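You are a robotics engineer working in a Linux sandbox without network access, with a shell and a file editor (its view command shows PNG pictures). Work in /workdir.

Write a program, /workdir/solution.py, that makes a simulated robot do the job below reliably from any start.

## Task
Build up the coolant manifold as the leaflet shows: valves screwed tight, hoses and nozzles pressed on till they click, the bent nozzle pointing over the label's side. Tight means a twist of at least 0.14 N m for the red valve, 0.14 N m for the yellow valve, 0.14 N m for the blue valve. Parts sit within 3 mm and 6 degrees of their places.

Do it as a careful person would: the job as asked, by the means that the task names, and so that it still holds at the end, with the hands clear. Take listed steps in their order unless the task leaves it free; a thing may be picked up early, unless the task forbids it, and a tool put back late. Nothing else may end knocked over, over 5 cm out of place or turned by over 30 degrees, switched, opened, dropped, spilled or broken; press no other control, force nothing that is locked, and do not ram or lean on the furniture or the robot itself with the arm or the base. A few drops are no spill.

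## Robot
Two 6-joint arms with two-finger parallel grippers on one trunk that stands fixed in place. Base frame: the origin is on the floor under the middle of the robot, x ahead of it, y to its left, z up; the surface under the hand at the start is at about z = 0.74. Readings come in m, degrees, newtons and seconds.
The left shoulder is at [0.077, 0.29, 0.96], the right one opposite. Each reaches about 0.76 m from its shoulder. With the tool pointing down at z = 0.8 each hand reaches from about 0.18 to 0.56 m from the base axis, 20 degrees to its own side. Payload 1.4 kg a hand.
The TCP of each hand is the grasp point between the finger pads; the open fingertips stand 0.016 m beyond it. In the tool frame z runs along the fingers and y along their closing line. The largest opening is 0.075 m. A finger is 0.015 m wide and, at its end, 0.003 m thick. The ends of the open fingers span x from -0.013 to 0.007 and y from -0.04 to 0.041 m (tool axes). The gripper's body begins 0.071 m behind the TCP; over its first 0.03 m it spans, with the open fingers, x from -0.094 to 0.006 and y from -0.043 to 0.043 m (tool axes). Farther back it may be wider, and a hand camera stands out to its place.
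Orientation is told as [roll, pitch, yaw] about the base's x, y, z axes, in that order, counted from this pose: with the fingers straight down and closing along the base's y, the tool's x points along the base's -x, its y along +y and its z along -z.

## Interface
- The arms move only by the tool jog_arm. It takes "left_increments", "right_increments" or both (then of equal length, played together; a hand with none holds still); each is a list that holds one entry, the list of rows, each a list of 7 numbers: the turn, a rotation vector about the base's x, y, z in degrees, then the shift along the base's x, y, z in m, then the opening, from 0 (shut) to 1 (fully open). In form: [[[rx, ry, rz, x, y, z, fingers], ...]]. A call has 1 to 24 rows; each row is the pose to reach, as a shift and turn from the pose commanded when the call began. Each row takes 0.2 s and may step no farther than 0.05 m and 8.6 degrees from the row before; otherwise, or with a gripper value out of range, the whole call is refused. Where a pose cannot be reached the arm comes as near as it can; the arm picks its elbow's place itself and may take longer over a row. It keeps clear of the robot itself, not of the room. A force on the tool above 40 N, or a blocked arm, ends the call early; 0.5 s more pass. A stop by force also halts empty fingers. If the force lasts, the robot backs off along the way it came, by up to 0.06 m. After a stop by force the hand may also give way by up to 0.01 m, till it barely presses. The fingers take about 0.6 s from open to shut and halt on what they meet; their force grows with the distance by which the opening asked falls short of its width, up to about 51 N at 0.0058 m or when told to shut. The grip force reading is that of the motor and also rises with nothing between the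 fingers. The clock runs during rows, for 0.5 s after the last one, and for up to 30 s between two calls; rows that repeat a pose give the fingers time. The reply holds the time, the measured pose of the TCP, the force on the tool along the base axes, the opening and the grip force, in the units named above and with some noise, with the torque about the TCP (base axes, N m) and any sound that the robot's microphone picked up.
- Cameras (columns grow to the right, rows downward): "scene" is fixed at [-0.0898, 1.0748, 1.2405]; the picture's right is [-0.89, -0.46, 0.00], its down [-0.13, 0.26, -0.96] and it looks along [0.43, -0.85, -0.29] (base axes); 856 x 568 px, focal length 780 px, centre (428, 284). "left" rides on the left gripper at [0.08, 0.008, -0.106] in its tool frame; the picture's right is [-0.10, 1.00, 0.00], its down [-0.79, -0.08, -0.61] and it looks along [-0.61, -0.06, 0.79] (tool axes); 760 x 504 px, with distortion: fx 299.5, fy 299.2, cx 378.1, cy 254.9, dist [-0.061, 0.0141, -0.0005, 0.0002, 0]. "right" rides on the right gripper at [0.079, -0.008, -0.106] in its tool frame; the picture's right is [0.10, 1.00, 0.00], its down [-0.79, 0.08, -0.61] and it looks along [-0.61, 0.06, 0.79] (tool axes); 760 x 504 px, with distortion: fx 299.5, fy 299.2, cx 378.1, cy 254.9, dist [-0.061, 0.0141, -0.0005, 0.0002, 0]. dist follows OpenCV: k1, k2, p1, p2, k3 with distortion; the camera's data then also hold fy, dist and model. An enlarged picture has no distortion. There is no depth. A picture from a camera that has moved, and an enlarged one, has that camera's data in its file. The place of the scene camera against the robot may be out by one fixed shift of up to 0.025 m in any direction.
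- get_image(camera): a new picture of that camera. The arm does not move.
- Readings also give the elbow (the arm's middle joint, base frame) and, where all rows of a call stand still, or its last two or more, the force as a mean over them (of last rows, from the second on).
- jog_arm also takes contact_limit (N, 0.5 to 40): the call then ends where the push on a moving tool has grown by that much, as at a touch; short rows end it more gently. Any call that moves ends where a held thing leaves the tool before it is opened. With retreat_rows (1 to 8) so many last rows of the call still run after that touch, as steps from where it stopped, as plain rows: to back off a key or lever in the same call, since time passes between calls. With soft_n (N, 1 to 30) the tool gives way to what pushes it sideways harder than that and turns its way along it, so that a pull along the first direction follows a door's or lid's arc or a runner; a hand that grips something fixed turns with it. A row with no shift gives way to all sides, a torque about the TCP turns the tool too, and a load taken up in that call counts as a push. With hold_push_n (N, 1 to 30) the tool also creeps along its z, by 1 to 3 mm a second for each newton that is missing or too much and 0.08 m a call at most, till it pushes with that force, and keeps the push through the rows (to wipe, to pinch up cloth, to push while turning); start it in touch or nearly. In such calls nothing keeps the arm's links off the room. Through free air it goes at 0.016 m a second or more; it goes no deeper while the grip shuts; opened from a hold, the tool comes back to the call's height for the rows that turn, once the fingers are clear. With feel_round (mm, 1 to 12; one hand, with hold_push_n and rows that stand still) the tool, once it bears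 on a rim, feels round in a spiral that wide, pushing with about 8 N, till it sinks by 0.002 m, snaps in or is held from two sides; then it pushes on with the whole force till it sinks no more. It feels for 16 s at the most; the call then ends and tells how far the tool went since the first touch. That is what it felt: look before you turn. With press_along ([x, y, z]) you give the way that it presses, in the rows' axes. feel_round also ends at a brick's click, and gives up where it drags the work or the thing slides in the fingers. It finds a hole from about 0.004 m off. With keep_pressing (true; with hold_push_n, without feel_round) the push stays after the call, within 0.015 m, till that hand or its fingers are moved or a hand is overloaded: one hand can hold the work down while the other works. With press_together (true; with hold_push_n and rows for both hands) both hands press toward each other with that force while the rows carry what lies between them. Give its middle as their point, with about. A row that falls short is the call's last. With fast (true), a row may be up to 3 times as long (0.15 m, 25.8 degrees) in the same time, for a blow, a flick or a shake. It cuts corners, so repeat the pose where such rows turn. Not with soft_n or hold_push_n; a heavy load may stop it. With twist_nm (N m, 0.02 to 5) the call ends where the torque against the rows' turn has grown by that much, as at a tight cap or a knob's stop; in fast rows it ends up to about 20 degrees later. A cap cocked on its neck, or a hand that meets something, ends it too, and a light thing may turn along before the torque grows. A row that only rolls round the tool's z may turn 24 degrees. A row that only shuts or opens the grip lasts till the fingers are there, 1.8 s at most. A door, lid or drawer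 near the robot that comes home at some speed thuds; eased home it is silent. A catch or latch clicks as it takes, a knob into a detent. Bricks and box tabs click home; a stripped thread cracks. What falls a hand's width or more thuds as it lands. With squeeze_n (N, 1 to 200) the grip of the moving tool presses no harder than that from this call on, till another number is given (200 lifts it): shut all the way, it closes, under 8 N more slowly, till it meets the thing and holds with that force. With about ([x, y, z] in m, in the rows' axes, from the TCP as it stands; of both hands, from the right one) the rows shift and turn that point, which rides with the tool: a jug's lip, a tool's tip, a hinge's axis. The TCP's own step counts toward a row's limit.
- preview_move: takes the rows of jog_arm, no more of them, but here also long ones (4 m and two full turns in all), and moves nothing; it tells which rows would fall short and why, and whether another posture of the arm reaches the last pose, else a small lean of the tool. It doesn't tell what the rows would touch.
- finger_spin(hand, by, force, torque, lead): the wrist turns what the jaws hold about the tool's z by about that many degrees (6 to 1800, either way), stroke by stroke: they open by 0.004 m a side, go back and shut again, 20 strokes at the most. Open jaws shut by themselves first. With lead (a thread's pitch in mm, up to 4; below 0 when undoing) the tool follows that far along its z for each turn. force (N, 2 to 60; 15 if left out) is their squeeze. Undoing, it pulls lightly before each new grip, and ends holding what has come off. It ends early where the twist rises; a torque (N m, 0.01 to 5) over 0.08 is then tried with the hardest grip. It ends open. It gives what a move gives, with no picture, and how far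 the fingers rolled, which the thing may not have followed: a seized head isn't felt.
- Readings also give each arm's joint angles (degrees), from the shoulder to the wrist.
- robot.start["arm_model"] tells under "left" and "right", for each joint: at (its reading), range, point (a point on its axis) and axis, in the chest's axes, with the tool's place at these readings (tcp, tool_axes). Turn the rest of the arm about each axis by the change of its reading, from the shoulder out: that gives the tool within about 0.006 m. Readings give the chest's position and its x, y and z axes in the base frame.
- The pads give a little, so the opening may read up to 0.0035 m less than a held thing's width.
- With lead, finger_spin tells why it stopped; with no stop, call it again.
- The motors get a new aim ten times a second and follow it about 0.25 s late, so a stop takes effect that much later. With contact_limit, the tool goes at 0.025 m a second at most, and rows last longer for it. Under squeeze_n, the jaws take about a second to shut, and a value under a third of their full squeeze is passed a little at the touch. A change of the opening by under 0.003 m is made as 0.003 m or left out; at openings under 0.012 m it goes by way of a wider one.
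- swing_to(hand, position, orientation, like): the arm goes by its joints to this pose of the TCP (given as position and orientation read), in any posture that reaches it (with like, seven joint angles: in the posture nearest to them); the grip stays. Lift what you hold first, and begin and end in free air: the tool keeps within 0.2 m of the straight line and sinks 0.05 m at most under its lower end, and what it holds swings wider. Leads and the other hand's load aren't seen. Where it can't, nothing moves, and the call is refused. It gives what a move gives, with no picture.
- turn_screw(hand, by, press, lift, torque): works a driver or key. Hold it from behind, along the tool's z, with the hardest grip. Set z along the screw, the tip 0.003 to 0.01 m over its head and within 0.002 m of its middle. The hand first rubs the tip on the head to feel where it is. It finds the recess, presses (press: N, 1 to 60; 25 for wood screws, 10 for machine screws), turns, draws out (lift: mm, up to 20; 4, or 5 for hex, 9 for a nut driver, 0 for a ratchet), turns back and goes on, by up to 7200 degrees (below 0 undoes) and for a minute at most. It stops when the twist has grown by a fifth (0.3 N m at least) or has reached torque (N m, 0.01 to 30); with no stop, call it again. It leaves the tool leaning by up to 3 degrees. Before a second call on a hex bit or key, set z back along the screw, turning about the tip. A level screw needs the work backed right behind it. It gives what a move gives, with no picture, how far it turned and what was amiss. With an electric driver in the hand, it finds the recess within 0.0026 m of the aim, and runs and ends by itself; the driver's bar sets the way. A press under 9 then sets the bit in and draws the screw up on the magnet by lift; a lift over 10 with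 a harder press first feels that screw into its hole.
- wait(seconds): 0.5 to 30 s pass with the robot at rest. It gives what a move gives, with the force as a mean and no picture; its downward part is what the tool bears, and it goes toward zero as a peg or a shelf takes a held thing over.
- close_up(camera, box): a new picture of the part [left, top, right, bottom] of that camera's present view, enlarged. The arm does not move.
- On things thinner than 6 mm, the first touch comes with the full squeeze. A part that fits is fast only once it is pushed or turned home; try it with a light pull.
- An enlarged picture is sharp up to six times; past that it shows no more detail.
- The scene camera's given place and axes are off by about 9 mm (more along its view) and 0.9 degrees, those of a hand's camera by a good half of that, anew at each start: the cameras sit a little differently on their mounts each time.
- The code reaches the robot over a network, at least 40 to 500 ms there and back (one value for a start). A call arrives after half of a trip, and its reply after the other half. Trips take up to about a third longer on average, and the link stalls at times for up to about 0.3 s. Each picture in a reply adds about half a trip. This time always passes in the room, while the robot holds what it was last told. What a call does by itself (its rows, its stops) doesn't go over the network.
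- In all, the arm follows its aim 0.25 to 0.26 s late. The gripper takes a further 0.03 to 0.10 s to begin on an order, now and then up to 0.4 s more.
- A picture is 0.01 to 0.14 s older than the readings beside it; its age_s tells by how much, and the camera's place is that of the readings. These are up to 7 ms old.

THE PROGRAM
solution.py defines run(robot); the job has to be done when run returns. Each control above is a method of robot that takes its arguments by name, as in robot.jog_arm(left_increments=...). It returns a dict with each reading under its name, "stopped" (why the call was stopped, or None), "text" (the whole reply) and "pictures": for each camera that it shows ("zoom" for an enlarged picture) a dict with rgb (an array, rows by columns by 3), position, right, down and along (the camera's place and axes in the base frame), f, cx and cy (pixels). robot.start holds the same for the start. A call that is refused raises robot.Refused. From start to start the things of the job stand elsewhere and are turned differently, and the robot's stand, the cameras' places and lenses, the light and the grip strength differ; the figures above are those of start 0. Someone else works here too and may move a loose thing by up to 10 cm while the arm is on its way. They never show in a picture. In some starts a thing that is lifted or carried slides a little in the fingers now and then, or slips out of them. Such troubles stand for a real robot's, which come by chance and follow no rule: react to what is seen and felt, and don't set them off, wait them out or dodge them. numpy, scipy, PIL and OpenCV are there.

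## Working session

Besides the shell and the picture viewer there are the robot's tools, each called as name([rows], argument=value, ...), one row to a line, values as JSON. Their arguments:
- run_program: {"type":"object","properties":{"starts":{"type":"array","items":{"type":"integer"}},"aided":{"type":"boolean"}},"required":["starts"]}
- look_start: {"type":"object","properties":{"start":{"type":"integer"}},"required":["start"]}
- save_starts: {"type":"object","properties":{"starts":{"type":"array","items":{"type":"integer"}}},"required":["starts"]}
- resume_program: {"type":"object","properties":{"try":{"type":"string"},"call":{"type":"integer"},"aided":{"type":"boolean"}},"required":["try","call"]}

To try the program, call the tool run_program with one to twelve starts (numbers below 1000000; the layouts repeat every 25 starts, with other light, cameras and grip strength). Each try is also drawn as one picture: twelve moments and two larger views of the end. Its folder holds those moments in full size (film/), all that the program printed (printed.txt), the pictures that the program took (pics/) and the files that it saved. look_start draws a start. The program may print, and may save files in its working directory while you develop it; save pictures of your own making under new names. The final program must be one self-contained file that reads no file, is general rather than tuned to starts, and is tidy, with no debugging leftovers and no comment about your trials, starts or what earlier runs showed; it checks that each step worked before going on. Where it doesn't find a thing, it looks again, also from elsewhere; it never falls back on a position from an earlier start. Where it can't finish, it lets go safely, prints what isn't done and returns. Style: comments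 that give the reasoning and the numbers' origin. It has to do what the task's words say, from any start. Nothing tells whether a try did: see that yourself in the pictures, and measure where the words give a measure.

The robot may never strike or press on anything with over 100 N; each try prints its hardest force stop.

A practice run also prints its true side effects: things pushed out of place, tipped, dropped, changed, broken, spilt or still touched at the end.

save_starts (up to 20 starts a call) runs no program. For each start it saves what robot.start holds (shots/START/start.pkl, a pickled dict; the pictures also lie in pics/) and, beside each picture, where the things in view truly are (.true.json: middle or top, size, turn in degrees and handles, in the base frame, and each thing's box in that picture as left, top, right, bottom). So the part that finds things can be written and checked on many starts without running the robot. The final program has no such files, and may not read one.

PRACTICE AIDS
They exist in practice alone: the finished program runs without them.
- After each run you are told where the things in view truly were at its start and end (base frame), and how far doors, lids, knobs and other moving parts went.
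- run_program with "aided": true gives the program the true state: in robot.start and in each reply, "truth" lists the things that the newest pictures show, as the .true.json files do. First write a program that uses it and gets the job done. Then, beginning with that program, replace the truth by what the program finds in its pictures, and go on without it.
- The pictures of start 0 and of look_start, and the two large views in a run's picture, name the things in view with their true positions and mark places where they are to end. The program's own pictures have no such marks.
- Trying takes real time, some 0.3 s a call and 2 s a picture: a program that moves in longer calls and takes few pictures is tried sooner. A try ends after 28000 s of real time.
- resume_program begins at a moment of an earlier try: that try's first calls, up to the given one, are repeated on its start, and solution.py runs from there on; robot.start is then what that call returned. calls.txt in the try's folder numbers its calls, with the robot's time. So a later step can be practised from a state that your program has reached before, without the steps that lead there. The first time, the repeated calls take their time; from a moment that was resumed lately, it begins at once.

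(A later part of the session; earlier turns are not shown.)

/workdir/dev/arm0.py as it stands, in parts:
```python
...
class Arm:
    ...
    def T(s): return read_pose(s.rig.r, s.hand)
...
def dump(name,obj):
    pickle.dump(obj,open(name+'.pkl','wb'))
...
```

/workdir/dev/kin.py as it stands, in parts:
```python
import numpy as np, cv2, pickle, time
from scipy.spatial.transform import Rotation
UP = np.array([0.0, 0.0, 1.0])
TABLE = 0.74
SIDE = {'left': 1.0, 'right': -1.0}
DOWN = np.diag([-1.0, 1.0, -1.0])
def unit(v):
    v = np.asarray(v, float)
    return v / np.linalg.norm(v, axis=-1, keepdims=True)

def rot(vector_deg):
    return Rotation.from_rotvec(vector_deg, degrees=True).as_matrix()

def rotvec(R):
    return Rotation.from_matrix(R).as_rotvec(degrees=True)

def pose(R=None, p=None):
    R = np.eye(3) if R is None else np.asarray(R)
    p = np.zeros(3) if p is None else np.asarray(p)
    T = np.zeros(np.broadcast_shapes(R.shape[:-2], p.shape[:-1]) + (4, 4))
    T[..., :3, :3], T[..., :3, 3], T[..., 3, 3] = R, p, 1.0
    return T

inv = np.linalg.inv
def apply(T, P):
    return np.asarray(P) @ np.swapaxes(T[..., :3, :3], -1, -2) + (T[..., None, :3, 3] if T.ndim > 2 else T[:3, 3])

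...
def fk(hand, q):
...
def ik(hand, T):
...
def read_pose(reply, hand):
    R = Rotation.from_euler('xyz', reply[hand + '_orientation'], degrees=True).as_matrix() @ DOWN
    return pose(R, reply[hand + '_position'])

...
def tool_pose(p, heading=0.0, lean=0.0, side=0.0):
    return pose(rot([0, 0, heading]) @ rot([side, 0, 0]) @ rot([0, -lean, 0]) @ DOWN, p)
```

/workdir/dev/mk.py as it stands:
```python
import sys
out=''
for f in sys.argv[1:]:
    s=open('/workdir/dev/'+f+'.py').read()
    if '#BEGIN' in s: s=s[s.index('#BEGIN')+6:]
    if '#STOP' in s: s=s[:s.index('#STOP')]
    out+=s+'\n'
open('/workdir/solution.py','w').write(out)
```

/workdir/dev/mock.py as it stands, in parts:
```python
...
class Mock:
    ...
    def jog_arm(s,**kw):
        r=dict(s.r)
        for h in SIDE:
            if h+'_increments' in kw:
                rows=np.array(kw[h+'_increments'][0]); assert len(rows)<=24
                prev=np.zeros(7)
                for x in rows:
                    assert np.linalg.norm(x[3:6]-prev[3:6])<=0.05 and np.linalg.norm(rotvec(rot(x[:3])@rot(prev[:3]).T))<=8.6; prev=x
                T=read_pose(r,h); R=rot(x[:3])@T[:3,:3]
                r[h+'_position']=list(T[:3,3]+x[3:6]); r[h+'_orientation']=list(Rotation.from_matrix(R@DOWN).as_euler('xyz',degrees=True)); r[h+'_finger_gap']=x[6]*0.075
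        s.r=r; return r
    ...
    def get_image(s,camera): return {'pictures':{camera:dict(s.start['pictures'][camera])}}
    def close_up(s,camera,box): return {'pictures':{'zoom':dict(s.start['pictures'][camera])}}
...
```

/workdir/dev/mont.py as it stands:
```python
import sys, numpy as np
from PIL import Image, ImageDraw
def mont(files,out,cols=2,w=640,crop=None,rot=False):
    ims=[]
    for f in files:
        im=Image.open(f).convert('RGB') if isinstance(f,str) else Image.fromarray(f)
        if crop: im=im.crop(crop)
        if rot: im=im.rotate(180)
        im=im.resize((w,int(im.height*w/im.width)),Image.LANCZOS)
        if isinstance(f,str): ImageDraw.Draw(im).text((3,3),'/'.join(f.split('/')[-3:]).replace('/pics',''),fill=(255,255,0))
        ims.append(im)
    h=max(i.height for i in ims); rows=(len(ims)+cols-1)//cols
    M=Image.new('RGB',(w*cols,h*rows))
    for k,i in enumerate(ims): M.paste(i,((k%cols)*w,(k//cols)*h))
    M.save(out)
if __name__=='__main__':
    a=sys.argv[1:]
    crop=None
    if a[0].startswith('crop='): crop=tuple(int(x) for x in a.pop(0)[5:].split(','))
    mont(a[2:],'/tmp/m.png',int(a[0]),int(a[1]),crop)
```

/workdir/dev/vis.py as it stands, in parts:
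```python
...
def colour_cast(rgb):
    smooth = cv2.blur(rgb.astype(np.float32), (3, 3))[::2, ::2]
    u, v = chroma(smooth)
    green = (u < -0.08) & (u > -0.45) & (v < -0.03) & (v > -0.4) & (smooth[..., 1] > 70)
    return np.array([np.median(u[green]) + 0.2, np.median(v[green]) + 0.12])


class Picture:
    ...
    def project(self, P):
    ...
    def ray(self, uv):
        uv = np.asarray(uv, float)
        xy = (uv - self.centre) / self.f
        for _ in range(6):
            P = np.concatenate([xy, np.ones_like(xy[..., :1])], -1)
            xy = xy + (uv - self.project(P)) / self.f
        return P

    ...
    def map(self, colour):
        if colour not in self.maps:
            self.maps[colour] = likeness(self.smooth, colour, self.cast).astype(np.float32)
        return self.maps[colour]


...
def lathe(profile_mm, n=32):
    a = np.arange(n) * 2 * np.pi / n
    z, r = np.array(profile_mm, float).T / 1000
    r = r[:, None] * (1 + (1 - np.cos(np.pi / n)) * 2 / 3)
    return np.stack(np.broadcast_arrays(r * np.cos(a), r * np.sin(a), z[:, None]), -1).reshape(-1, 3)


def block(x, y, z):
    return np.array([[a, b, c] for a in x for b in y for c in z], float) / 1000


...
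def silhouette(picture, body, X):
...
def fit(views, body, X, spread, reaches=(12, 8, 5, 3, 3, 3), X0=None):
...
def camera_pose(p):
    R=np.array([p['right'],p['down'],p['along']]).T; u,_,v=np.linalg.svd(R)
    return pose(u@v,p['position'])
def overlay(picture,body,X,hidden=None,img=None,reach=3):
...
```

View /tmp/m.png

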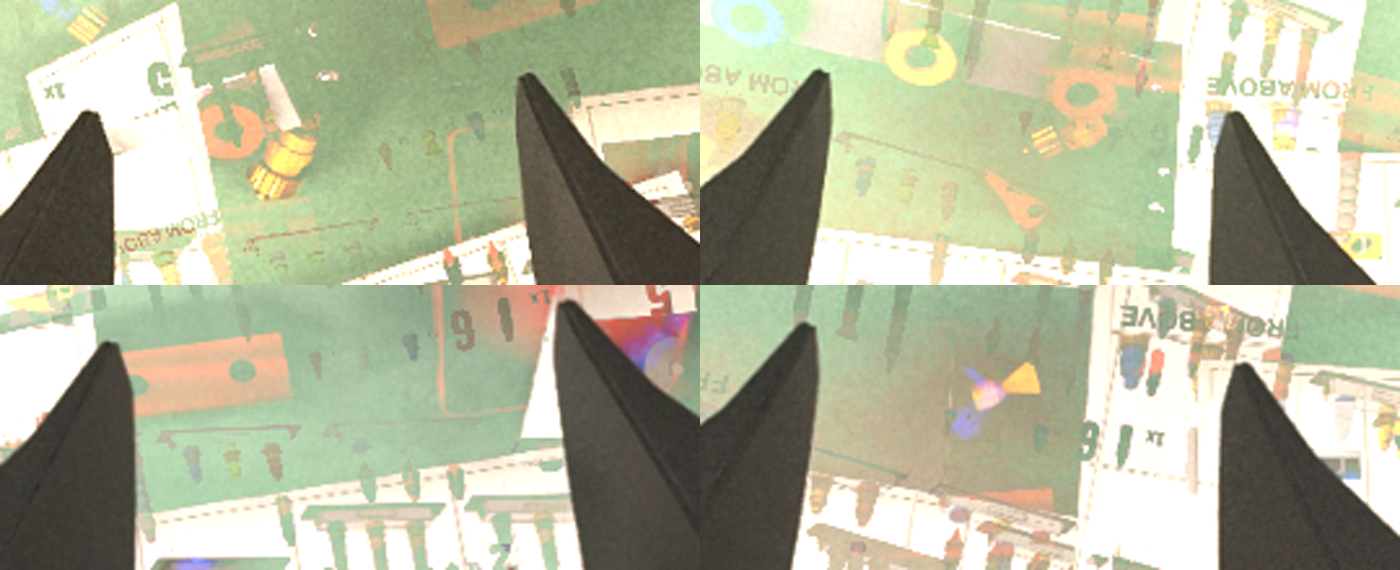

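```bash
cd /workdir; cat > /tmp/a.py <<'E'
import sys; sys.path.insert(0,'/workdir/dev')
from manfit import *
from scipy.optimize import least_squares
R=[];EDGE=[];OUT=[]
for s in range(40):
  S=pickle.load(open(f'/workdir/shots/{s}/start.pkl','rb'))
  for h in SIDE:
    p=S['pictures'][h]; pic=Picture(p,np.zeros(2)); X=inv(camera_pose(p))@read_pose(S,h); g=S[h+'_finger_gap']
    im=cv2.resize(pic.rgb[...,1],None,fx=4,fy=4,interpolation=cv2.INTER_CUBIC); tips=[];cs=[]
    for sg in (-1,1):
        seed=np.round(pic.project(apply(X,np.array([-0.01,sg*(g/2+0.004),-0.025])))*4).astype(int)
        lvl=np.median(im[seed[1]-8:seed[1]+8,seed[0]-8:seed[0]+8]); bg=np.median(im[700:900,1300:1700])
        n,lab=cv2.connectedComponents((im<(lvl+bg)/2).astype('u1')); m=lab==lab[seed[1],seed[0]]
        m[:,:1520] &= sg<0; m[:,1520:] &= sg>0
        ys,xs=np.nonzero(m[:1400]); top=ys.min(); k=ys<top+6
        tips.append([(xs[k].mean()+.5)/4-.5,top/4-.5]); cs.append(m)
    tips=np.array(tips)
    if tips[:,1].min()<180: continue
    r=pic.ray(tips); yd=X[:3,1]; k=np.linalg.lstsq(np.stack([-r[0],r[1]],1),yd*(g+0.002),rcond=None)[0]
    P=apply(inv(X),r*k[:,None]); R.append(P.mean(0)*1000)
    for sg,m,tip in zip((-1,1),cs,P):
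        rows=np.arange(int(tips[(sg+1)//2,1]*4)+8,1380,8)
        u=np.array([np.nonzero(m[y])[0].max()+1 if sg<0 else np.nonzero(m[y])[0].min() for y in rows])
        d=pic.ray(np.stack([u/4-.5,(rows+.5)/4-.5],1))@X[:3,:3]; o=inv(X)[:3,3]
        Q=o+d*((P.mean(0)[1]+sg*g/2-o[1])/d[:,1])[:,None]; EDGE.append((Q-P.mean(0))[:55,[0,2]]*1000)
        u=np.array([np.nonzero(m[y])[0].min() if sg<0 else np.nonzero(m[y])[0].max()+1 for y in rows])
        d=pic.ray(np.stack([u/4-.5,(rows+.5)/4-.5],1))@X[:3,:3]
        Q=o+d*((P.mean(0)[0]-o[0])/d[:,0])[:,None]; OUT.append(((Q-P.mean(0))[:55,1:]*[sg,1]-[g/2,0])*1000)
R=np.array(R); print(len(R),np.median(R,0),R.mean(0),R.std(0))
n=min(map(len,EDGE)); print(np.median([e[:n] for e in EDGE],0)[::3].T.round(1)); print(np.median([e[:n] for e in OUT],0)[::4].T.round(1))
E
python3 /tmp/a.py
```

```text
Traceback (most recent call last):
  File "/tmp/a.py", line 23, in <module>
    u=np.array([np.nonzero(m[y])[0].max()+1 if sg<0 else np.nonzero(m[y])[0].min() for y in rows])
                ~~~~~~~~~~~~~~~~~~~~~~~^^
ValueError: zero-size array to reduction operation maximum which has no identity
```

```bash
cd /workdir; sed -i "s/    if tips\[:,1\].min()<180: continue/    if tips[:,1].min()<180 or tips[:,1].max()>260 or not all(m[int(t*4)+8:1380].any(1).all() for m,t in zip(cs,tips[:,1])): continue/" /tmp/a.py; python3 /tmp/a.py
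```

```text
66 [ 9.39  2.03 11.38] [ 8.93  4.43 12.78] [14.8  12.53 24.28]
[[ -2.1  -6.1  -9.7 -12.9 -15.1 -17.  -19.3 -20.3 -22.1 -23.9 -25.7 -27.4 -29.3 -31.  -32.3 -34.1 -35.6 -36.9]
 [  2.3   3.8   3.9   3.7   1.5  -1.   -3.1  -6.4  -9.1 -11.2 -13.4 -15.3 -17.6 -20.  -22.4 -24.6 -27.  -29.3]]
[[  2.2   3.4   4.5   5.5   6.8   8.8  10.5  12.4  14.4  15.6  17.2  18.8  20.   20.9]
 [ -1.4  -8.  -14.1 -19.9 -25.2 -30.  -34.8 -39.2 -42.9 -46.8 -50.6 -54.1 -57.5 -60.8]]
```

```bash
cd /workdir; cat > dev/shapes.py <<'E'
from vis import *
#BEGIN
COLOURS = ('red', 'yellow', 'blue')
PORT_SPACING, RING_RADIUS, BLOCK_TOP, RING_TOP = 75.0, 15.8, 27.6, 39.7
PORTS = {colour: np.array([0, k * PORT_SPACING, RING_TOP]) / 1000 for colour, k in zip(COLOURS, (1, 0, -1))}
RINGS = [(lathe([(BLOCK_TOP, RING_RADIUS), (RING_TOP - 0.65, RING_RADIUS), (RING_TOP, RING_RADIUS - 0.65)])
          + port * [1, 1, 0], colour) for colour, port in PORTS.items()]


def ball(top):
    return lathe([(top - 12, 5), (top - 9.5, 6.5), (top - 7, 7), (top - 5, 7), (top - 2.5, 6.2), (top - 1, 5.27), (top, 3.9)])


def valve(colour):
    return [(lathe([(0, 4.9), (2.5, 4.9)]), 'brass'), (lathe([(2.5, 5.7), (9, 5.7)]), None),
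            (lathe([(9, 13), (10, 13.9), (22, 13.9), (23, 13)]), 'brass'),
            (lathe([(23, 11), (47, 11), (49, 9)]), colour), (lathe([(31.3, 12.4), (38.5, 12.4)]), colour),
            (ball(61), colour)]


def hose(links):
    body = [(lathe([(0, 10.2), (0.7, 11), (12, 11), (16.3, 6.4)]), 'grey')]
    body += [(lathe([(z, 10.4), (z + 1, 11), (z + 7.8, 11), (z + 15.8, 6.7)]), 'grey') for z in 16 * np.arange(1, links + 1)]
    return body + [(ball(27.5 + 16 * links), 'grey')]


def nozzle(colour):
    body = [lathe([(0, 10.3), (0.7, 11), (12.1, 11)]), lathe([(12.1, 10.55), (15, 10.55), (21, 6.9)])]
    if colour == 'red':
        body += [lathe([(21, 6.9), (45, 2.9)])]
    elif colour == 'yellow':
        body += [np.vstack([block([-3, 3], [-5, 5], [20]), block([-3, 3], [-16, 16], [40]), block([-2.5, 2.5], [-15.6, 15.6], [43])])]
    else:
        body += [lathe([(21, 6.9), (35.4, 6.9), (38, 3.8)]),
                 apply(pose(rot([0, -90, 0]), [0, 0, 0.0295]), lathe([(3, 5.57), (21.7, 3.33)]))]
    return [(points, colour) for points in body]


def finger(side, gap, grow=0.0):
    """One finger in the tool frame: a triangular plate, flat inside, thickening toward its root."""
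    inner = gap * 500 - grow
    return np.vstack([block([x0 - grow, 6 + grow], [side * inner, side * (inner + thick + 2 * grow)], [z])
                      for x0, thick, z in ((-6, 3, 16 + grow), (-94, 30, -71))])


def gripper(gap, grow=0.0):
    return [(finger(side, gap, grow), None) for side in (-1, 1)] + [(block([-94, 8], [-50, 50], [-100, -66]), None)]
E
cat > dev/core.py <<'E'
from shapes import *
import itertools
#BEGIN
BAND = np.array([0.33, 0.75, 0.95, 1.15, 1.15, 0.9])
PARK = np.array([35.0, 0.0, 100.0, 70.0, 0.0, 0.0])
APEX = np.array([0.006, 0.0015, 0.016])


def rows_between(T0, poses):
    return np.concatenate([rotvec(poses[:, :3, :3] @ T0[:3, :3].T), poses[:, :3, 3] - T0[:3, 3]], 1)


def subdivide(hand, qs, step, turn):
    out = [qs[0]]
    for a, b in zip(qs[:-1], qs[1:]):
        n = 1
        while True:
            Q = a + np.linspace(0, 1, n + 1)[:, None] * (b - a)
            P = fk(hand, Q)[0]
            over = max(np.linalg.norm(np.diff(P[:, :3, 3], axis=0), axis=1).max() / step,
                       np.linalg.norm(rotvec(P[1:, :3, :3] @ np.swapaxes(P[:-1, :3, :3], 1, 2)), axis=1).max() / turn)
            if over < 1:
                break
            n = max(n + 1, int(n * over))
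        out += list(Q[1:])
    return np.array(out)


def between(T0, T1, step=0.01, turn=3.0):
    """Poses along the straight way from T0 to T1, without T0."""
    spin, shift = rotvec(T1[:3, :3] @ T0[:3, :3].T), T1[:3, 3] - T0[:3, 3]
    n = int(np.ceil(max(1, np.linalg.norm(shift) / step, np.linalg.norm(spin) / turn)))
    k = np.arange(1, n + 1)[:, None] / n
    return pose(rot(spin * k) @ T0[:3, :3], T0[:3, 3] + shift * k)


def camera_pose(data):
    u, _, v = np.linalg.svd(np.array([data['right'], data['down'], data['along']]).T)
    return pose(u @ v, data['position'])


class View(Picture):
    """A picture of a hand's camera, with the arm's state when it was taken."""

    def __init__(self, arm, data):
        super().__init__(data, arm.cast)
        self.arm, self.gap, self.way = arm, arm.gap, np.sign(arm.lag)
        self.read = ik(arm.hand, camera_pose(data) @ inv(arm.read_mount))[0]

    @property
    def tool(self):
        return fk(self.arm.hand, true_joints(self.read, self.way, self.arm.errors))[0]

    @property
    def camera(self):
        return self.tool @ self.arm.mount

    @property
    def hidden(self):
        return silhouette(self, gripper(self.gap, 2.0 if self.arm.tips is not None else 5.0), inv(self.arm.mount))

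    def onto(self, uv, z):
        """Where the rays through these pixels meet the level z."""
        C = self.camera
        d = self.ray(uv) @ C[:3, :3].T
        return C[:3, 3] + d * ((z - C[2, 3]) / np.minimum(d[..., 2], -0.02))[..., None]


ERROR_SPREAD = np.array([2, 2, 1.5, 4, 2.5, 3] + [0.6] * 3 + [4, 4, 6] + [0.5, 0.08])


def true_joints(read, way, errors):
    q = read + errors[:6] - (0.11 + errors[13]) * way
    q[..., 3] += (0.3 + errors[12]) * np.sin(np.radians(q[..., 1:4].sum(-1)))
    return q


def true_mount(read_mount, errors):
    return read_mount @ pose(rot(errors[6:9]), errors[9:12] / 1000)


class Arm:
    def __init__(self, robot, hand, latest):
        self.robot, self.hand, self.latest = robot, hand, latest
        first = robot.start['pictures'][hand]
        self.read_mount = inv(read_pose(robot.start, hand)) @ camera_pose(first)
        self.cast = colour_cast(first['rgb'])
        self.lens = Picture(first, self.cast)
        self.errors, self.tips = np.zeros(14), None
        self.opening, self.lag, self.band = 1.0, np.zeros(6), BAND.copy()

    def call(self, name, **arguments):
        reply = getattr(self.robot, name)(**arguments)
        self.latest.update(reply)
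        return reply

    @property
    def read(self):
        return ik(self.hand, read_pose(self.latest, self.hand))[0]

    @property
    def q(self):
        return true_joints(self.read, np.sign(self.lag), self.errors)

    @property
    def tool(self):
        return fk(self.hand, self.q)[0]

    @property
    def mount(self):
        return true_mount(self.read_mount, self.errors)

    @property
    def gap(self):
        return self.latest[self.hand + '_finger_gap']

    @property
    def force(self):
        return np.array(self.latest[self.hand + '_force'])

    def play(self, commands, step=0.045, turn=8.2, hold=0, **options):
        """Send the joint path as rows, counted from its first entry."""
        poses = fk(self.hand, subdivide(self.hand, commands, step, turn))[0]
        poses = np.concatenate([poses] + [poses[-1:]] * hold)
        for k in range(0, len(poses) - 1, 24):
            rows = [[*map(float, row), float(self.opening)] for row in rows_between(poses[k], poses[k + 1:k + 25])]
            reply = self.call('jog_arm', **{self.hand + '_increments': [rows]}, **options)
            if reply['stopped']:
                self.lag = np.zeros(6)
                break
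        return reply

    def follow(self, qs, **options):
        start = self.q
        at, lag, commands = start, self.lag, [self.read + self.lag]
        for q in qs:
            moves = np.abs(q - at) > 0.06
            lag, at = np.where(moves, np.sign(q - at) * self.band, lag), np.where(moves, q, at)
            commands.append(2 * at - true_joints(at, np.sign(lag), self.errors) + lag)
        before, self.lag = self.lag, lag
        reply = self.play(commands, **options)
        if not reply['stopped']:
            way = np.sign(lag)
            reversed_ = (np.abs(at - start) < 4) & (way * before < -0.5 * self.band)
            self.band = np.where(reversed_, np.clip(self.band + 0.35 * way * (at - self.q), 0.5 * BAND, 1.8 * BAND), self.band)
            self.lag = np.where(lag == before, lag, way * self.band)
        return reply

    def line(self, T, step=0.02, turn=5.0, **options):
        return self.follow(ik(self.hand, between(self.tool, T, step, turn))[0], **options)

    def grip(self, gap, rows=1, **options):
        self.opening = min(1.0, gap / 0.075)
        return self.call('jog_arm', **{self.hand + '_increments': [[[0.0] * 6 + [float(self.opening)]] * rows]}, **options)

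    def look(self, points=None, border=0.01):
        """The whole picture, or an enlargement of the part of it that holds these points."""
        if points is None:
            return View(self, self.robot.get_image(camera=self.hand)['pictures'][self.hand])
        P = apply(inv(self.tool @ self.mount), points)
        depth = np.maximum(P[:, 2:], 0.02)
        uv, room = P[:, :2] / depth * self.lens.f + self.lens.centre, border / depth * self.lens.f
        low, high = (uv - room).min(0), (uv + room).max(0)
        half = self.lens.size / 2 * np.clip(((high - low) / self.lens.size).max(), 1 / 6, 1)
        middle = np.clip((low + high) / 2, half, self.lens.size - half)
        box = [int(v) for v in np.r_[middle - half, middle + half]]
        return View(self, self.robot.close_up(camera=self.hand, box=box)['pictures']['zoom'])
E
cat > dev/calib.py <<'E'
from core import *
#BEGIN
def blobs(view, colour, least):
    count, _, stats, centres = cv2.connectedComponentsWithStats((view.map(colour) > 0.5).astype(np.uint8))
    return [(centres[k], stats[k, 4]) for k in range(1, count) if stats[k, 4] >= least]


def ring_triples(view):
    C = view.camera
    spots = [[(view.ray(uv), area) for uv, area in blobs(view, colour, 60)] for colour in COLOURS]
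    found = []
    for (r, red), (y, yellow), (b, blue) in itertools.product(*spots):
        k = np.linalg.lstsq(np.stack([r, b], 1), 2 * y, rcond=None)[0]
        depth = 2e-3 * PORT_SPACING / np.linalg.norm(k[0] * r - k[1] * b)
        miss = depth * np.linalg.norm(k[0] * r + k[1] * b - 2 * y)
        along, middle = C[:3, :3] @ unit(k[0] * r - k[1] * b), apply(C, y * depth)
        areas = np.array([red * k[0] ** 2, yellow, blue * k[1] ** 2]) * (depth / view.f[0]) ** 2
        if miss < 0.01 and abs(along[2]) < 0.35 and abs(middle[2] - TABLE - 0.035) < 0.08 and 3e-4 < areas.min() < areas.max() < 2.5e-3:
            up = unit(UP - along * along[2])
            found.append((miss, pose(np.stack([np.cross(along, up), along, up], 1), middle - 0.036 * up)))
    return [M for _, M in sorted(found, key=lambda entry: entry[0])[:3]]


def spread(degrees, metres):
    return np.diag(np.r_[np.radians(np.broadcast_to(degrees, 3)), np.broadcast_to(metres, 3)] ** 2)


def find_rings(view):
    for M in ring_triples(view):
        X, covariance, share = fit([(view, view.hidden)], RINGS, inv(view.camera) @ M, spread(8, 0.02), (12, 8, 6, 4, 3, 3, 3))
        if share > 0.85:
            return X, covariance
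    return None


def find_tips(views):
    view = views[0]
    X = inv(view.arm.read_mount)
    green = np.sort([v.rgb.sum(2) for v in views], 0)[-2]
    green = cv2.resize(green, None, fx=4, fy=4, interpolation=cv2.INTER_CUBIC)
    tips = []
    for side in (-1, 1):
        u, v = np.round(4 * view.project(apply(X, [-0.01, side * (view.gap / 2 + 0.004), -0.025]))).astype(int)
        tip = np.round(4 * view.project(apply(X, APEX * [1, side, 1] + [0, side * view.gap / 2, 0]))).astype(int)
        dark, light = np.median(green[v - 8:v + 8, u - 8:u + 8]), np.median(green[tip[1] - 160:tip[1], tip[0] - 120:tip[0] + 120])
        labels = cv2.connectedComponents((green < (dark + light) / 2).astype(np.uint8))[1]
        rows, columns = np.nonzero(labels[:, tip[0] - 120:tip[0] + 120] == labels[v, u])
        if not len(rows) or abs(rows.min() - tip[1]) > 120:
            return None
        tips.append([columns[rows < rows.min() + 6].mean() + tip[0] - 120 + 0.5, rows.min()])
    return np.array(tips) / 4 - 0.5


def departures(X0, X):
    D = inv(X0) @ X
    return np.concatenate([Rotation.from_matrix(D[:, :3, :3]).as_rotvec(), D[:, :3, 3]], 1)


class Calibration:
    def __init__(self, arms):
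        self.arms, self.place = arms, None
        self.sightings = {arm: [] for arm in arms}

    @staticmethod
    def pose_of(place):
        return pose(rot([0, 0, place[2]]), [place[0] / 1000, place[1] / 1000, TABLE])

    @property
    def manifold(self):
        return self.pose_of(self.place)

    def add(self, view, X, covariance):
        weight = np.linalg.cholesky(inv(covariance + spread([0.15, 0.6, 0.15], 0.0006)))
        self.sightings[view.arm].append((view.read, view.way, X, weight))
        if self.place is None:
            M = view.camera @ X
            self.place = np.r_[M[:2, 3] * 1000, np.degrees(np.arctan2(M[1, 0], M[0, 0]))]
        self.solve()

    def misfit(self, arm, place, errors, robust=None):
        parts = [errors / ERROR_SPREAD]
        mount = true_mount(arm.read_mount, errors)
        if arm.tips is not None:
            tips = [APEX * [1, side, 1] + [0, side * 0.0375, 0] for side in (-1, 1)]
            parts.append((arm.lens.project(apply(inv(mount), tips)) - arm.tips).ravel() / 0.7)
        if self.sightings[arm]:
            read, way, X, weight = (np.array(column) for column in zip(*self.sightings[arm]))
            expected = inv(fk(arm.hand, true_joints(read, way, errors))[0] @ mount) @ self.pose_of(place)
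            parts.append(np.einsum('nij,ni->nj', weight, departures(X, expected)).ravel())
        return np.concatenate(parts)

    def solve(self):
        for scale in (30, 8, 3, 3):
            H, g = 1e-6 * np.eye(31), np.zeros(31)
            for n, arm in enumerate(self.arms):
                x = np.r_[self.place, arm.errors]
                r = self.misfit(arm, x[:3], x[3:])
                J = np.stack([(self.misfit(arm, y[:3], y[3:]) - r) / 0.01 for y in x + 0.01 * np.eye(17)], 1)
                w = 1 / (1 + (r / scale) ** 2)
                index = np.r_[0:3, 3 + 14 * n:17 + 14 * n]
                H[np.ix_(index, index)] += (J.T * w) @ J
                g[index] += (J.T * w) @ r
            step = np.linalg.solve(H, g)
            self.place = self.place - step[:3]
            for n, arm in enumerate(self.arms):
                arm.errors = arm.errors - step[3 + 14 * n:17 + 14 * n]


SURVEY = [((0.25, 0.40, 1.00), 10, -8), ((0.44, 0.38, 1.01), 5, 14), ((0.55, 0.30, 1.03), 0, 28),
          ((0.51, 0.07, 1.02), -15, 30), ((0.40, 0.06, 0.98), -10, 10), ((0.28, 0.08, 0.98), -20, -5)]
E
cat > dev/e11.py <<'E'
def raw(v): return dict(hand=v.arm.hand,gap=v.gap,way=v.way,read=v.read,jpg=cv2.imencode('.png',v.rgb.astype('u1'))[1],f=v.f,centre=v.centre,dist=v.dist)
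def run(robot):
    latest=dict(robot.start); arms=[Arm(robot,h,latest) for h in SIDE]; cal=Calibration(arms); log=[]; out=open('out.txt','w')
    park=lambda a: a.follow([PARK*[SIDE[a.hand],1,1,1,1,1]])
    park(arms[1]); RP=np.vstack([p for p,_ in RINGS])
    def sight(a,tag):
        v=a.look(apply(cal.manifold,RP),0.03 if len(cal.sightings[a])<3 else 0.015); f=find_rings(v); log.append((tag,raw(v)))
        if f: cal.add(v,*f)
        print(a.hand,tag,bool(f),np.round(cal.place,1),np.round(a.errors,1),file=out)
    for a in arms:
        s=SIDE[a.hand]; V=[]
        for p,hd,lean in SURVEY:
            q,m=ik(a.hand,tool_pose(np.array(p)*[1,s,1],hd*s,lean)); r=a.follow([q],hold=3)
            if r['stopped'] or m<10: print('odd',p,m,r['stopped'],file=out)
            v=a.look(); V.append(v); log.append(('wide',raw(v))); f=find_rings(v)
            if f: cal.add(v,*f)
            print(a.hand,'wide',bool(f),file=out)
        a.tips=find_tips(V)
        if cal.place is None: continue
        P=cal.manifold[:3,3]+[0,0,0.035]; rng=np.random.default_rng(0); n=4000
        R=rot(np.outer(rng.uniform(-80,80,n),UP))@rot(np.outer(rng.uniform(-35,35,n),[1,0,0]))@rot(np.outer(-rng.uniform(-10,60,n),[0,1,0]))@DOWN
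        T=pose(R,P-R@(np.array([0.08,0,-0.106])+0.0)-(R@unit([-0.25,0,1]))*rng.uniform(0.24,0.34,(n,1)))
        q,m=ik(a.hand,T); ok=(m>12)&(T[:,2,3]>0.93)&(apply(T,[[0.08,0,-0.106]])[:,0,2]>0.92)&(T[:,0,3]>0.27)
        q=q[ok]; used=[x[0] for x in cal.sightings[a]]+[a.q]; chosen=[]
        for k in range(5):
            i=np.linalg.norm(q[:,None]-np.array(used+chosen),axis=2).min(1).argmax(); chosen.append(q[i])
        for q in sorted(chosen,key=lambda q:q[5]):
            r=a.follow([q],hold=3); sight(a,'zoom')
            if r['stopped']: print('odd',q,r['stopped'],file=out)
        park(a)
    pickle.dump(dict(log=log,start={k:v for k,v in robot.start.items()}),open('log.pkl','wb')); out.close()
E
python3 dev/mk.py kin vis shapes core calib e11; python3 - <<'E'
import sys; sys.path.insert(0,'/workdir/dev')
from calib import *
print(fk('left',PARK)[0][:3,3])
for p,hd,lean in SURVEY: print([x.round() for x in ik('left',tool_pose(p,hd,lean))])
E
python3 dev/mock.py 1; cat /tmp/mock/out.txt | tail -5
```

```text
[0.28121467 0.45489618 0.99624877]
[array([24.,  4., 98., 86., -2., 13.]), np.float64(2.0)]
[array([12., 24., 68., 74.,  2.,  7.]), np.float64(14.0)]
[array([ 0., 38., 44., 70., -0., -0.]), np.float64(9.0)]
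[array([-28.,  40.,  44.,  67.,  -7., -12.]), np.float64(9.0)]
[array([-34.,  35.,  58.,  78.,  -4., -24.]), np.float64(10.0)]
[array([-41.,  22.,  79.,  83.,   2., -21.]), np.float64(5.0)]
odd (0.25, 0.4, 1.0) 2.0671790167609885 NoneTraceback (most recent call last):
  File "/workdir/dev/mock.py", line 25, in <module>
    runpy.run_path('/workdir/solution.py')['run'](Mock(int(sys.argv[1]))); print('mock ok')
    ~~~~~~~~~~~~~~~~~~~~~~~~~~~~~~~~~~~~~~~~~~~~~^^^^^^^^^^^^^^^^^^^^^^^^
  File "/workdir/solution.py", line 648, in run
    v=a.look(); V.append(v); log.append(('wide',raw(v))); f=find_rings(v)
                                                            ~~~~~~~~~~^^^
  File "/workdir/solution.py", line 551, in find_rings
    for M in ring_triples(view):
             ~~~~~~~~~~~~^^^^^^
  File "/workdir/solution.py", line 534, in ring_triples
    for (r, red), (y, yellow), (b, blue) in itertools.product(*spots):
                                            ^^^^^^^^^
NameError: name 'itertools' is not defined. Did you forget to import 'itertools'?
```

```bash
cd /workdir; sed -i 's/^import numpy as np, cv2, pickle, time/import numpy as np, cv2, pickle, time, itertools/' dev/kin.py; python3 - <<'E'
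import re
s=open('/workdir/dev/calib.py').read()
s=s[:s.index('SURVEY =')]+'''SURVEY = [((0.25, 0.40, 0.97), 10, 0), ((0.44, 0.38, 1.00), 5, 16), ((0.54, 0.30, 1.02), 0, 30),
          ((0.50, 0.07, 1.01), -15, 31), ((0.40, 0.06, 0.97), -10, 14), ((0.28, 0.08, 0.96), -25, 0)]
'''
open('/workdir/dev/calib.py','w').write(s)
E
python3 dev/mk.py kin vis shapes core calib e11; python3 - <<'E'
import sys; sys.path.insert(0,'/workdir/dev')
from calib import *
for p,hd,lean in SURVEY: print([x.round() for x in ik('left',tool_pose(p,hd,lean))])
E
time python3 dev/mock.py 1; cat /tmp/mock/out.txt | tail -3
```

```text
[array([ 25.,  -3., 110.,  73.,  -0.,  15.]), np.float64(15.0)]
[array([12., 21., 74., 69.,  2.,  7.]), np.float64(19.0)]
[array([ 0., 30., 59., 61., -0., -0.]), np.float64(20.0)]
[array([-29.,  34.,  56.,  60.,  -7., -12.]), np.float64(17.0)]
[array([-35.,  30.,  68.,  69.,  -6., -24.]), np.float64(19.0)]
[array([-43.,  18.,  88.,  74.,  -0., -18.]), np.float64(14.0)]
mock ok
right zoom False [518.4 -91.5  -2. ] [0. 0. 0. 0. 0. 0. 0. 0. 0. 0. 0. 0. 0. 0.]
right zoom False [518.4 -91.5  -2. ] [0. 0. 0. 0. 0. 0. 0. 0. 0. 0. 0. 0. 0. 0.]
right zoom False [518.4 -91.5  -2. ] [0. 0. 0. 0. 0. 0. 0. 0. 0. 0. 0. 0. 0. 0.]
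real	0m2.316s
user	0m2.211s
sys	0m0.372s
```

run_program(starts=[0,1,2,3,5,6,7,8])

```text
start 0: the program ran to its end; ended at 89 s after 47 calls; force stops 0; side effects: none; picture: runs/019_start0/film.png
truly, at the start (base frame, m): red valve middle [0.535, 0.257, 0.753], turned -179.0 degrees; long jointed hose middle [0.586, -0.301, 0.798], turned -105.0 degrees; jet nozzle middle [0.587, 0.022, 0.748], turned -7.0 degrees; yellow valve middle [0.597, 0.369, 0.753], turned -52.0 degrees; short jointed hose middle [0.407, -0.34, 0.751], turned -60.0 degrees; fan nozzle middle [0.288, -0.251, 0.749], turned -90.0 degrees; blue valve middle [0.565, 0.169, 0.753], turned 63.0 degrees; medium jointed hose middle [0.43, -0.017, 0.751], turned -55.0 degrees; bent nozzle middle [0.586, -0.052, 0.749], turned 165.0 degrees; valve block middle [0.47, 0.33, 0.748], turned -90.0 degrees; hose board middle [0.602, -0.243, 0.751], turned -105.0 degrees
truly, at the end (base frame, m): red valve middle [0.535, 0.257, 0.753], turned -179.0 degrees; long jointed hose middle [0.586, -0.301, 0.798], turned -105.0 degrees; jet nozzle middle [0.587, 0.022, 0.748], turned -7.0 degrees; yellow valve middle [0.597, 0.369, 0.753], turned -52.0 degrees; short jointed hose middle [0.407, -0.34, 0.751], turned -60.0 degrees; fan nozzle middle [0.288, -0.251, 0.749], turned -90.0 degrees; blue valve middle [0.565, 0.169, 0.753], turned 63.0 degrees; medium jointed hose middle [0.43, -0.017, 0.751], turned -55.0 degrees; bent nozzle middle [0.586, -0.052, 0.749], turned 165.0 degrees; scrap tray middle [0.46, 0.56, 0.754], turned -90.0 degrees; valve block middle [0.47, 0.33, 0.748], turned -90.0 degrees; cone head middle [0.44, 0.72, 0.784], turned -90.0 degrees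; hose board middle [0.602, -0.243, 0.751], turned -105.0 degrees

start 1: the program ran to its end; ended at 62 s after 47 calls; force stops 0; side effects: none; picture: runs/019_start1/film.png
truly, at the start (base frame, m): red valve middle [0.38, -0.048, 0.753], turned -149.0 degrees; long jointed hose middle [0.586, -0.424, 0.798], turned -97.0 degrees; jet nozzle middle [0.378, -0.147, 0.748], turned 92.0 degrees; yellow valve middle [0.616, 0.014, 0.753], turned 125.0 degrees; short jointed hose middle [0.555, -0.273, 0.755], turned -130.0 degrees; fan nozzle middle [0.39, -0.329, 0.749], turned -64.0 degrees; blue valve middle [0.437, 0.022, 0.753], turned -101.0 degrees; medium jointed hose middle [0.604, -0.204, 0.751], turned 153.0 degrees; bent nozzle middle [0.681, -0.457, 0.749], turned 130.0 degrees; scrap tray middle [0.51, 0.41, 0.754], turned -90.0 degrees; cone head middle [0.49, 0.57, 0.784], turned -90.0 degrees; valve block middle [0.52, 0.18, 0.748], turned -90.0 degrees; hose board middle [0.593, -0.365, 0.751], turned -97.0 degrees; rusty bearing middle [0.59, 0.58, 0.746], turned -90.0 degrees
truly, at the end (base frame, m): red valve middle [0.38, -0.048, 0.753], turned -149.0 degrees; long jointed hose middle [0.586, -0.424, 0.798], turned -97.0 degrees; jet nozzle middle [0.378, -0.147, 0.748], turned 92.0 degrees; yellow valve middle [0.616, 0.014, 0.753], turned 125.0 degrees; short jointed hose middle [0.555, -0.273, 0.755], turned -130.0 degrees; fan nozzle middle [0.39, -0.329, 0.749], turned -64.0 degrees; blue valve middle [0.437, 0.022, 0.753], turned -101.0 degrees; medium jointed hose middle [0.604, -0.204, 0.751], turned 153.0 degrees; bent nozzle middle [0.681, -0.457, 0.749], turned 130.0 degrees; scrap tray middle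 [0.51, 0.41, 0.754], turned -90.0 degrees; rusty bearing middle [0.59, 0.58, 0.746], turned -90.0 degrees; hose board middle [0.593, -0.365, 0.751], turned -97.0 degrees; valve block middle [0.52, 0.18, 0.748], turned -90.0 degrees

start 2: the program ran to its end; ended at 89 s after 47 calls; force stops 0; side effects: none; picture: runs/019_start2/film.png
truly, at the start (base frame, m): red valve middle [0.33, 0.248, 0.753], turned 64.0 degrees; long jointed hose middle [0.644, -0.34, 0.798], turned -63.0 degrees; jet nozzle middle [0.451, -0.064, 0.748], turned 175.0 degrees; yellow valve middle [0.446, 0.356, 0.753], turned -123.0 degrees; short jointed hose middle [0.454, -0.282, 0.751], turned 132.0 degrees; fan nozzle middle [0.476, -0.393, 0.749], turned -67.0 degrees; blue valve middle [0.467, 0.045, 0.753], turned -65.0 degrees; medium jointed hose middle [0.656, -0.103, 0.751], turned 66.0 degrees; bent nozzle middle [0.451, 0.141, 0.749], turned -104.0 degrees; valve block middle [0.52, 0.28, 0.748], turned -90.0 degrees; hose board middle [0.617, -0.286, 0.751], turned -63.0 degrees; leaflet middle [0.721, 0.229, 0.873], turned -84.0 degrees
truly, at the end (base frame, m): red valve middle [0.33, 0.248, 0.753], turned 64.0 degrees; long jointed hose middle [0.644, -0.34, 0.798], turned -63.0 degrees; jet nozzle middle [0.451, -0.064, 0.748], turned 175.0 degrees; yellow valve middle [0.446, 0.356, 0.753], turned -123.0 degrees; short jointed hose middle [0.454, -0.282, 0.751], turned 132.0 degrees; fan nozzle middle [0.476, -0.393, 0.749], turned -67.0 degrees; blue valve middle [0.467, 0.045, 0.753], turned -65.0 degrees; medium jointed hose middle [0.656, -0.103, 0.751], turned 66.0 degrees; bent nozzle middle [0.451, 0.141, 0.749], turned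 -104.0 degrees; scrap tray middle [0.51, 0.51, 0.754], turned -90.0 degrees; cone head middle [0.49, 0.67, 0.784], turned -90.0 degrees; valve block middle [0.52, 0.28, 0.748], turned -90.0 degrees; hose board middle [0.617, -0.286, 0.751], turned -63.0 degrees

start 3: the program ran to its end; ended at 73 s after 47 calls; force stops 0; side effects: none; picture: runs/019_start3/film.png
truly, at the start (base frame, m): red valve middle [0.386, 0.175, 0.753], turned 60.0 degrees; long jointed hose middle [0.593, -0.269, 0.798], turned -65.0 degrees; jet nozzle middle [0.573, -0.077, 0.748], turned 151.0 degrees; yellow valve middle [0.329, 0.341, 0.753], turned -129.0 degrees; short jointed hose middle [0.426, -0.325, 0.751], turned 59.0 degrees; fan nozzle middle [0.545, 0.035, 0.749], turned -101.0 degrees; blue valve middle [0.541, 0.398, 0.753], turned -77.0 degrees; medium jointed hose middle [0.413, -0.005, 0.751], turned -130.0 degrees; bent nozzle middle [0.34, 0.089, 0.749], turned 79.0 degrees; valve block middle [0.47, 0.33, 0.748], turned -90.0 degrees; hose board middle [0.567, -0.215, 0.751], turned -65.0 degrees; leaflet middle [0.734, 0.146, 0.873], turned -85.0 degrees; scrap tray middle [0.46, 0.56, 0.754], turned -90.0 degrees
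truly, at the end (base frame, m): red valve middle [0.386, 0.175, 0.753], turned 60.0 degrees; long jointed hose middle [0.593, -0.269, 0.798], turned -65.0 degrees; jet nozzle middle [0.573, -0.077, 0.748], turned 151.0 degrees; yellow valve middle [0.329, 0.341, 0.753], turned -129.0 degrees; short jointed hose middle [0.426, -0.325, 0.751], turned 59.0 degrees; fan nozzle middle [0.545, 0.035, 0.749], turned -101.0 degrees; blue valve middle [0.541, 0.398, 0.753], turned -77.0 degrees; medium jointed hose middle [0.413, -0.005, 0.751], turned -130.0 degrees; bent nozzle middle [0.34, 0.089, 0.749], turned 79.0 degrees; scrap tray middle [0.46, 0.56, 0.754], turned -90.0 degrees; valve block middle [0.47, 0.33, 0.748], turned -90.0 degrees

start 5: the program ran to its end; ended at 79 s after 47 calls; force stops 0; side effects: none; picture: runs/019_start5/film.png
truly, at the start (base frame, m): red valve middle [0.386, 0.048, 0.753], turned 46.0 degrees; long jointed hose middle [0.6, -0.399, 0.798], turned -86.0 degrees; jet nozzle middle [0.555, -0.189, 0.748], turned -36.0 degrees; yellow valve middle [0.381, 0.184, 0.753], turned 40.0 degrees; short jointed hose middle [0.493, -0.278, 0.751], turned 45.0 degrees; fan nozzle middle [0.7, -0.328, 0.749], turned 162.0 degrees; blue valve middle [0.384, -0.068, 0.753], turned 169.0 degrees; medium jointed hose middle [0.558, -0.461, 0.751], turned 9.0 degrees; bent nozzle middle [0.595, -0.103, 0.749], turned 169.0 degrees; valve block middle [0.47, 0.18, 0.748], turned -90.0 degrees
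truly, at the end (base frame, m): red valve middle [0.386, 0.048, 0.753], turned 46.0 degrees; long jointed hose middle [0.6, -0.399, 0.798], turned -86.0 degrees; jet nozzle middle [0.555, -0.189, 0.748], turned -36.0 degrees; yellow valve middle [0.381, 0.184, 0.753], turned 40.0 degrees; short jointed hose middle [0.493, -0.278, 0.751], turned 45.0 degrees; fan nozzle middle [0.7, -0.328, 0.749], turned 162.0 degrees; blue valve middle [0.384, -0.068, 0.753], turned 169.0 degrees; medium jointed hose middle [0.558, -0.461, 0.751], turned 9.0 degrees; bent nozzle middle [0.595, -0.103, 0.749], turned 169.0 degrees; cone head middle [0.44, 0.57, 0.784], turned -90.0 degrees; scrap tray middle [0.46, 0.41, 0.754], turned -90.0 degrees; hose board middle [0.596, -0.339, 0.751], turned -86.0 degrees; valve block middle [0.47, 0.18, 0.748], turned -90.0 degrees

start 6: the program ran to its end; ended at 65 s after 47 calls; force stops 0; side effects: none; picture: runs/019_start6/film.png
truly, at the start (base frame, m): red valve middle [0.54, 0.26, 0.753], turned -166.0 degrees; long jointed hose middle [0.527, -0.283, 0.798], turned -95.0 degrees; jet nozzle middle [0.614, -0.023, 0.748], turned -141.0 degrees; yellow valve middle [0.389, -0.044, 0.753], turned 142.0 degrees; short jointed hose middle [0.424, -0.338, 0.751], turned 25.0 degrees; fan nozzle middle [0.636, -0.191, 0.749], turned -39.0 degrees; blue valve middle [0.335, 0.366, 0.753], turned 140.0 degrees; medium jointed hose middle [0.387, -0.204, 0.751], turned -18.0 degrees; bent nozzle middle [0.553, 0.032, 0.749], turned 30.0 degrees; valve block middle [0.47, 0.28, 0.748], turned -90.0 degrees; hose board middle [0.531, -0.223, 0.751], turned -95.0 degrees; scrap tray middle [0.46, 0.51, 0.754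], turned -90.0 degrees
truly, at the end (base frame, m): red valve middle [0.54, 0.26, 0.753], turned -166.0 degrees; long jointed hose middle [0.527, -0.283, 0.798], turned -95.0 degrees; jet nozzle middle [0.614, -0.023, 0.748], turned -141.0 degrees; yellow valve middle [0.389, -0.044, 0.753], turned 142.0 degrees; short jointed hose middle [0.424, -0.338, 0.751], turned 25.0 degrees; fan nozzle middle [0.636, -0.191, 0.749], turned -39.0 degrees; blue valve middle [0.335, 0.366, 0.753], turned 140.0 degrees; medium jointed hose middle [0.387, -0.204, 0.751], turned -18.0 degrees; bent nozzle middle [0.553, 0.032, 0.749], turned 30.0 degrees; scrap tray middle [0.46, 0.51, 0.754], turned -90.0 degrees; valve block middle [0.47, 0.28, 0.748], turned -90.0 degrees; hose board middle [0.531, -0.223, 0.751], turned -95.0 degrees

start 7: the program ran to its end; ended at 73 s after 47 calls; force stops 0; side effects: none; picture: runs/019_start7/film.png
truly, at the start (base frame, m): red valve middle [0.568, 0.348, 0.753], turned -77.0 degrees; long jointed hose middle [0.612, -0.334, 0.798], turned -103.0 degrees; jet nozzle middle [0.577, 0.049, 0.748], turned -10.0 degrees; yellow valve middle [0.392, 0.02, 0.753], turned 118.0 degrees; short jointed hose middle [0.401, -0.033, 0.751], turned -48.0 degrees; fan nozzle middle [0.447, -0.226, 0.749], turned 90.0 degrees; blue valve middle [0.472, 0.12, 0.753], turned 25.0 degrees; medium jointed hose middle [0.434, -0.446, 0.751], turned -7.0 degrees; bent nozzle middle [0.372, -0.328, 0.749], turned 33.0 degrees; valve block middle [0.47, 0.23, 0.748], turned -90.0 degrees; hose board middle [0.626, -0.275, 0.751], turned -103.0 degrees; scrap tray middle [0.46, 0.46, 0.754], turned -90.0 degrees
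truly, at the end (base frame, m): red valve middle [0.568, 0.348, 0.753], turned -77.0 degrees; long jointed hose middle [0.612, -0.334, 0.798], turned -103.0 degrees; jet nozzle middle [0.577, 0.049, 0.748], turned -10.0 degrees; yellow valve middle [0.392, 0.02, 0.753], turned 118.0 degrees; short jointed hose middle [0.401, -0.033, 0.751], turned -48.0 degrees; fan nozzle middle [0.447, -0.226, 0.749], turned 90.0 degrees; blue valve middle [0.472, 0.12, 0.753], turned 25.0 degrees; medium jointed hose middle [0.434, -0.446, 0.751], turned -7.0 degrees; bent nozzle middle [0.372, -0.328, 0.749], turned 33.0 degrees; scrap tray middle [0.46, 0.46, 0.754], turned -90.0 degrees; cone head middle [0.44, 0.62, 0.784], turned -90.0 degrees; valve block middle [0.47, 0.23, 0.748], turned -90.0 degrees; rusty bearing middle [0.54, 0.63, 0.746], turned -90.0 degrees

start 8: the program ran to its end; ended at 77 s after 47 calls; force stops 0; side effects: none; picture: runs/019_start8/film.png
truly, at the start (base frame, m): red valve middle [0.585, 0.248, 0.753], turned -75.0 degrees; long jointed hose middle [0.558, -0.319, 0.798], turned -90.0 degrees; jet nozzle middle [0.374, -0.038, 0.748], turned 118.0 degrees; yellow valve middle [0.536, -0.035, 0.753], turned -119.0 degrees; short jointed hose middle [0.648, -0.366, 0.751], turned -121.0 degrees; fan nozzle middle [0.596, -0.124, 0.749], turned 51.0 degrees; blue valve middle [0.521, 0.086, 0.753], turned 134.0 degrees; medium jointed hose middle [0.45, -0.436, 0.751], turned 143.0 degrees; bent nozzle middle [0.407, -0.272, 0.749], turned -174.0 degrees; valve block middle [0.47, 0.23, 0.748], turned -90.0 degrees
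truly, at the end (base frame, m): red valve middle [0.585, 0.248, 0.753], turned -75.0 degrees; long jointed hose middle [0.558, -0.319, 0.798], turned -90.0 degrees; jet nozzle middle [0.374, -0.038, 0.748], turned 118.0 degrees; yellow valve middle [0.536, -0.035, 0.753], turned -119.0 degrees; short jointed hose middle [0.648, -0.366, 0.751], turned -121.0 degrees; fan nozzle middle [0.596, -0.124, 0.749], turned 51.0 degrees; blue valve middle [0.521, 0.086, 0.753], turned 134.0 degrees; medium jointed hose middle [0.45, -0.436, 0.751], turned 143.0 degrees; bent nozzle middle [0.407, -0.272, 0.749], turned -174.0 degrees; scrap tray middle [0.46, 0.46, 0.754], turned -90.0 degrees; valve block middle [0.47, 0.23, 0.748], turned -90.0 degrees; hose board middle [0.558, -0.259, 0.751], turned -90.0 degrees
```

```bash
cd /workdir; for d in runs/019_*; do echo $d $(grep -c "wide True" $d/out.txt) $(grep -c "zoom True" $d/out.txt) $(grep odd $d/out.txt); done; du -sh runs; df -h /workdir | tail -1
```

```text
runs/019_start0 7 10
runs/019_start1 6 10
runs/019_start2 8 10
runs/019_start3 4 7
runs/019_start5 5 10
runs/019_start6 6 10
runs/019_start7 6 10
runs/019_start8 2 4
954M	runs
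/dev/vda        252G  2.6G   79G   4% /
```

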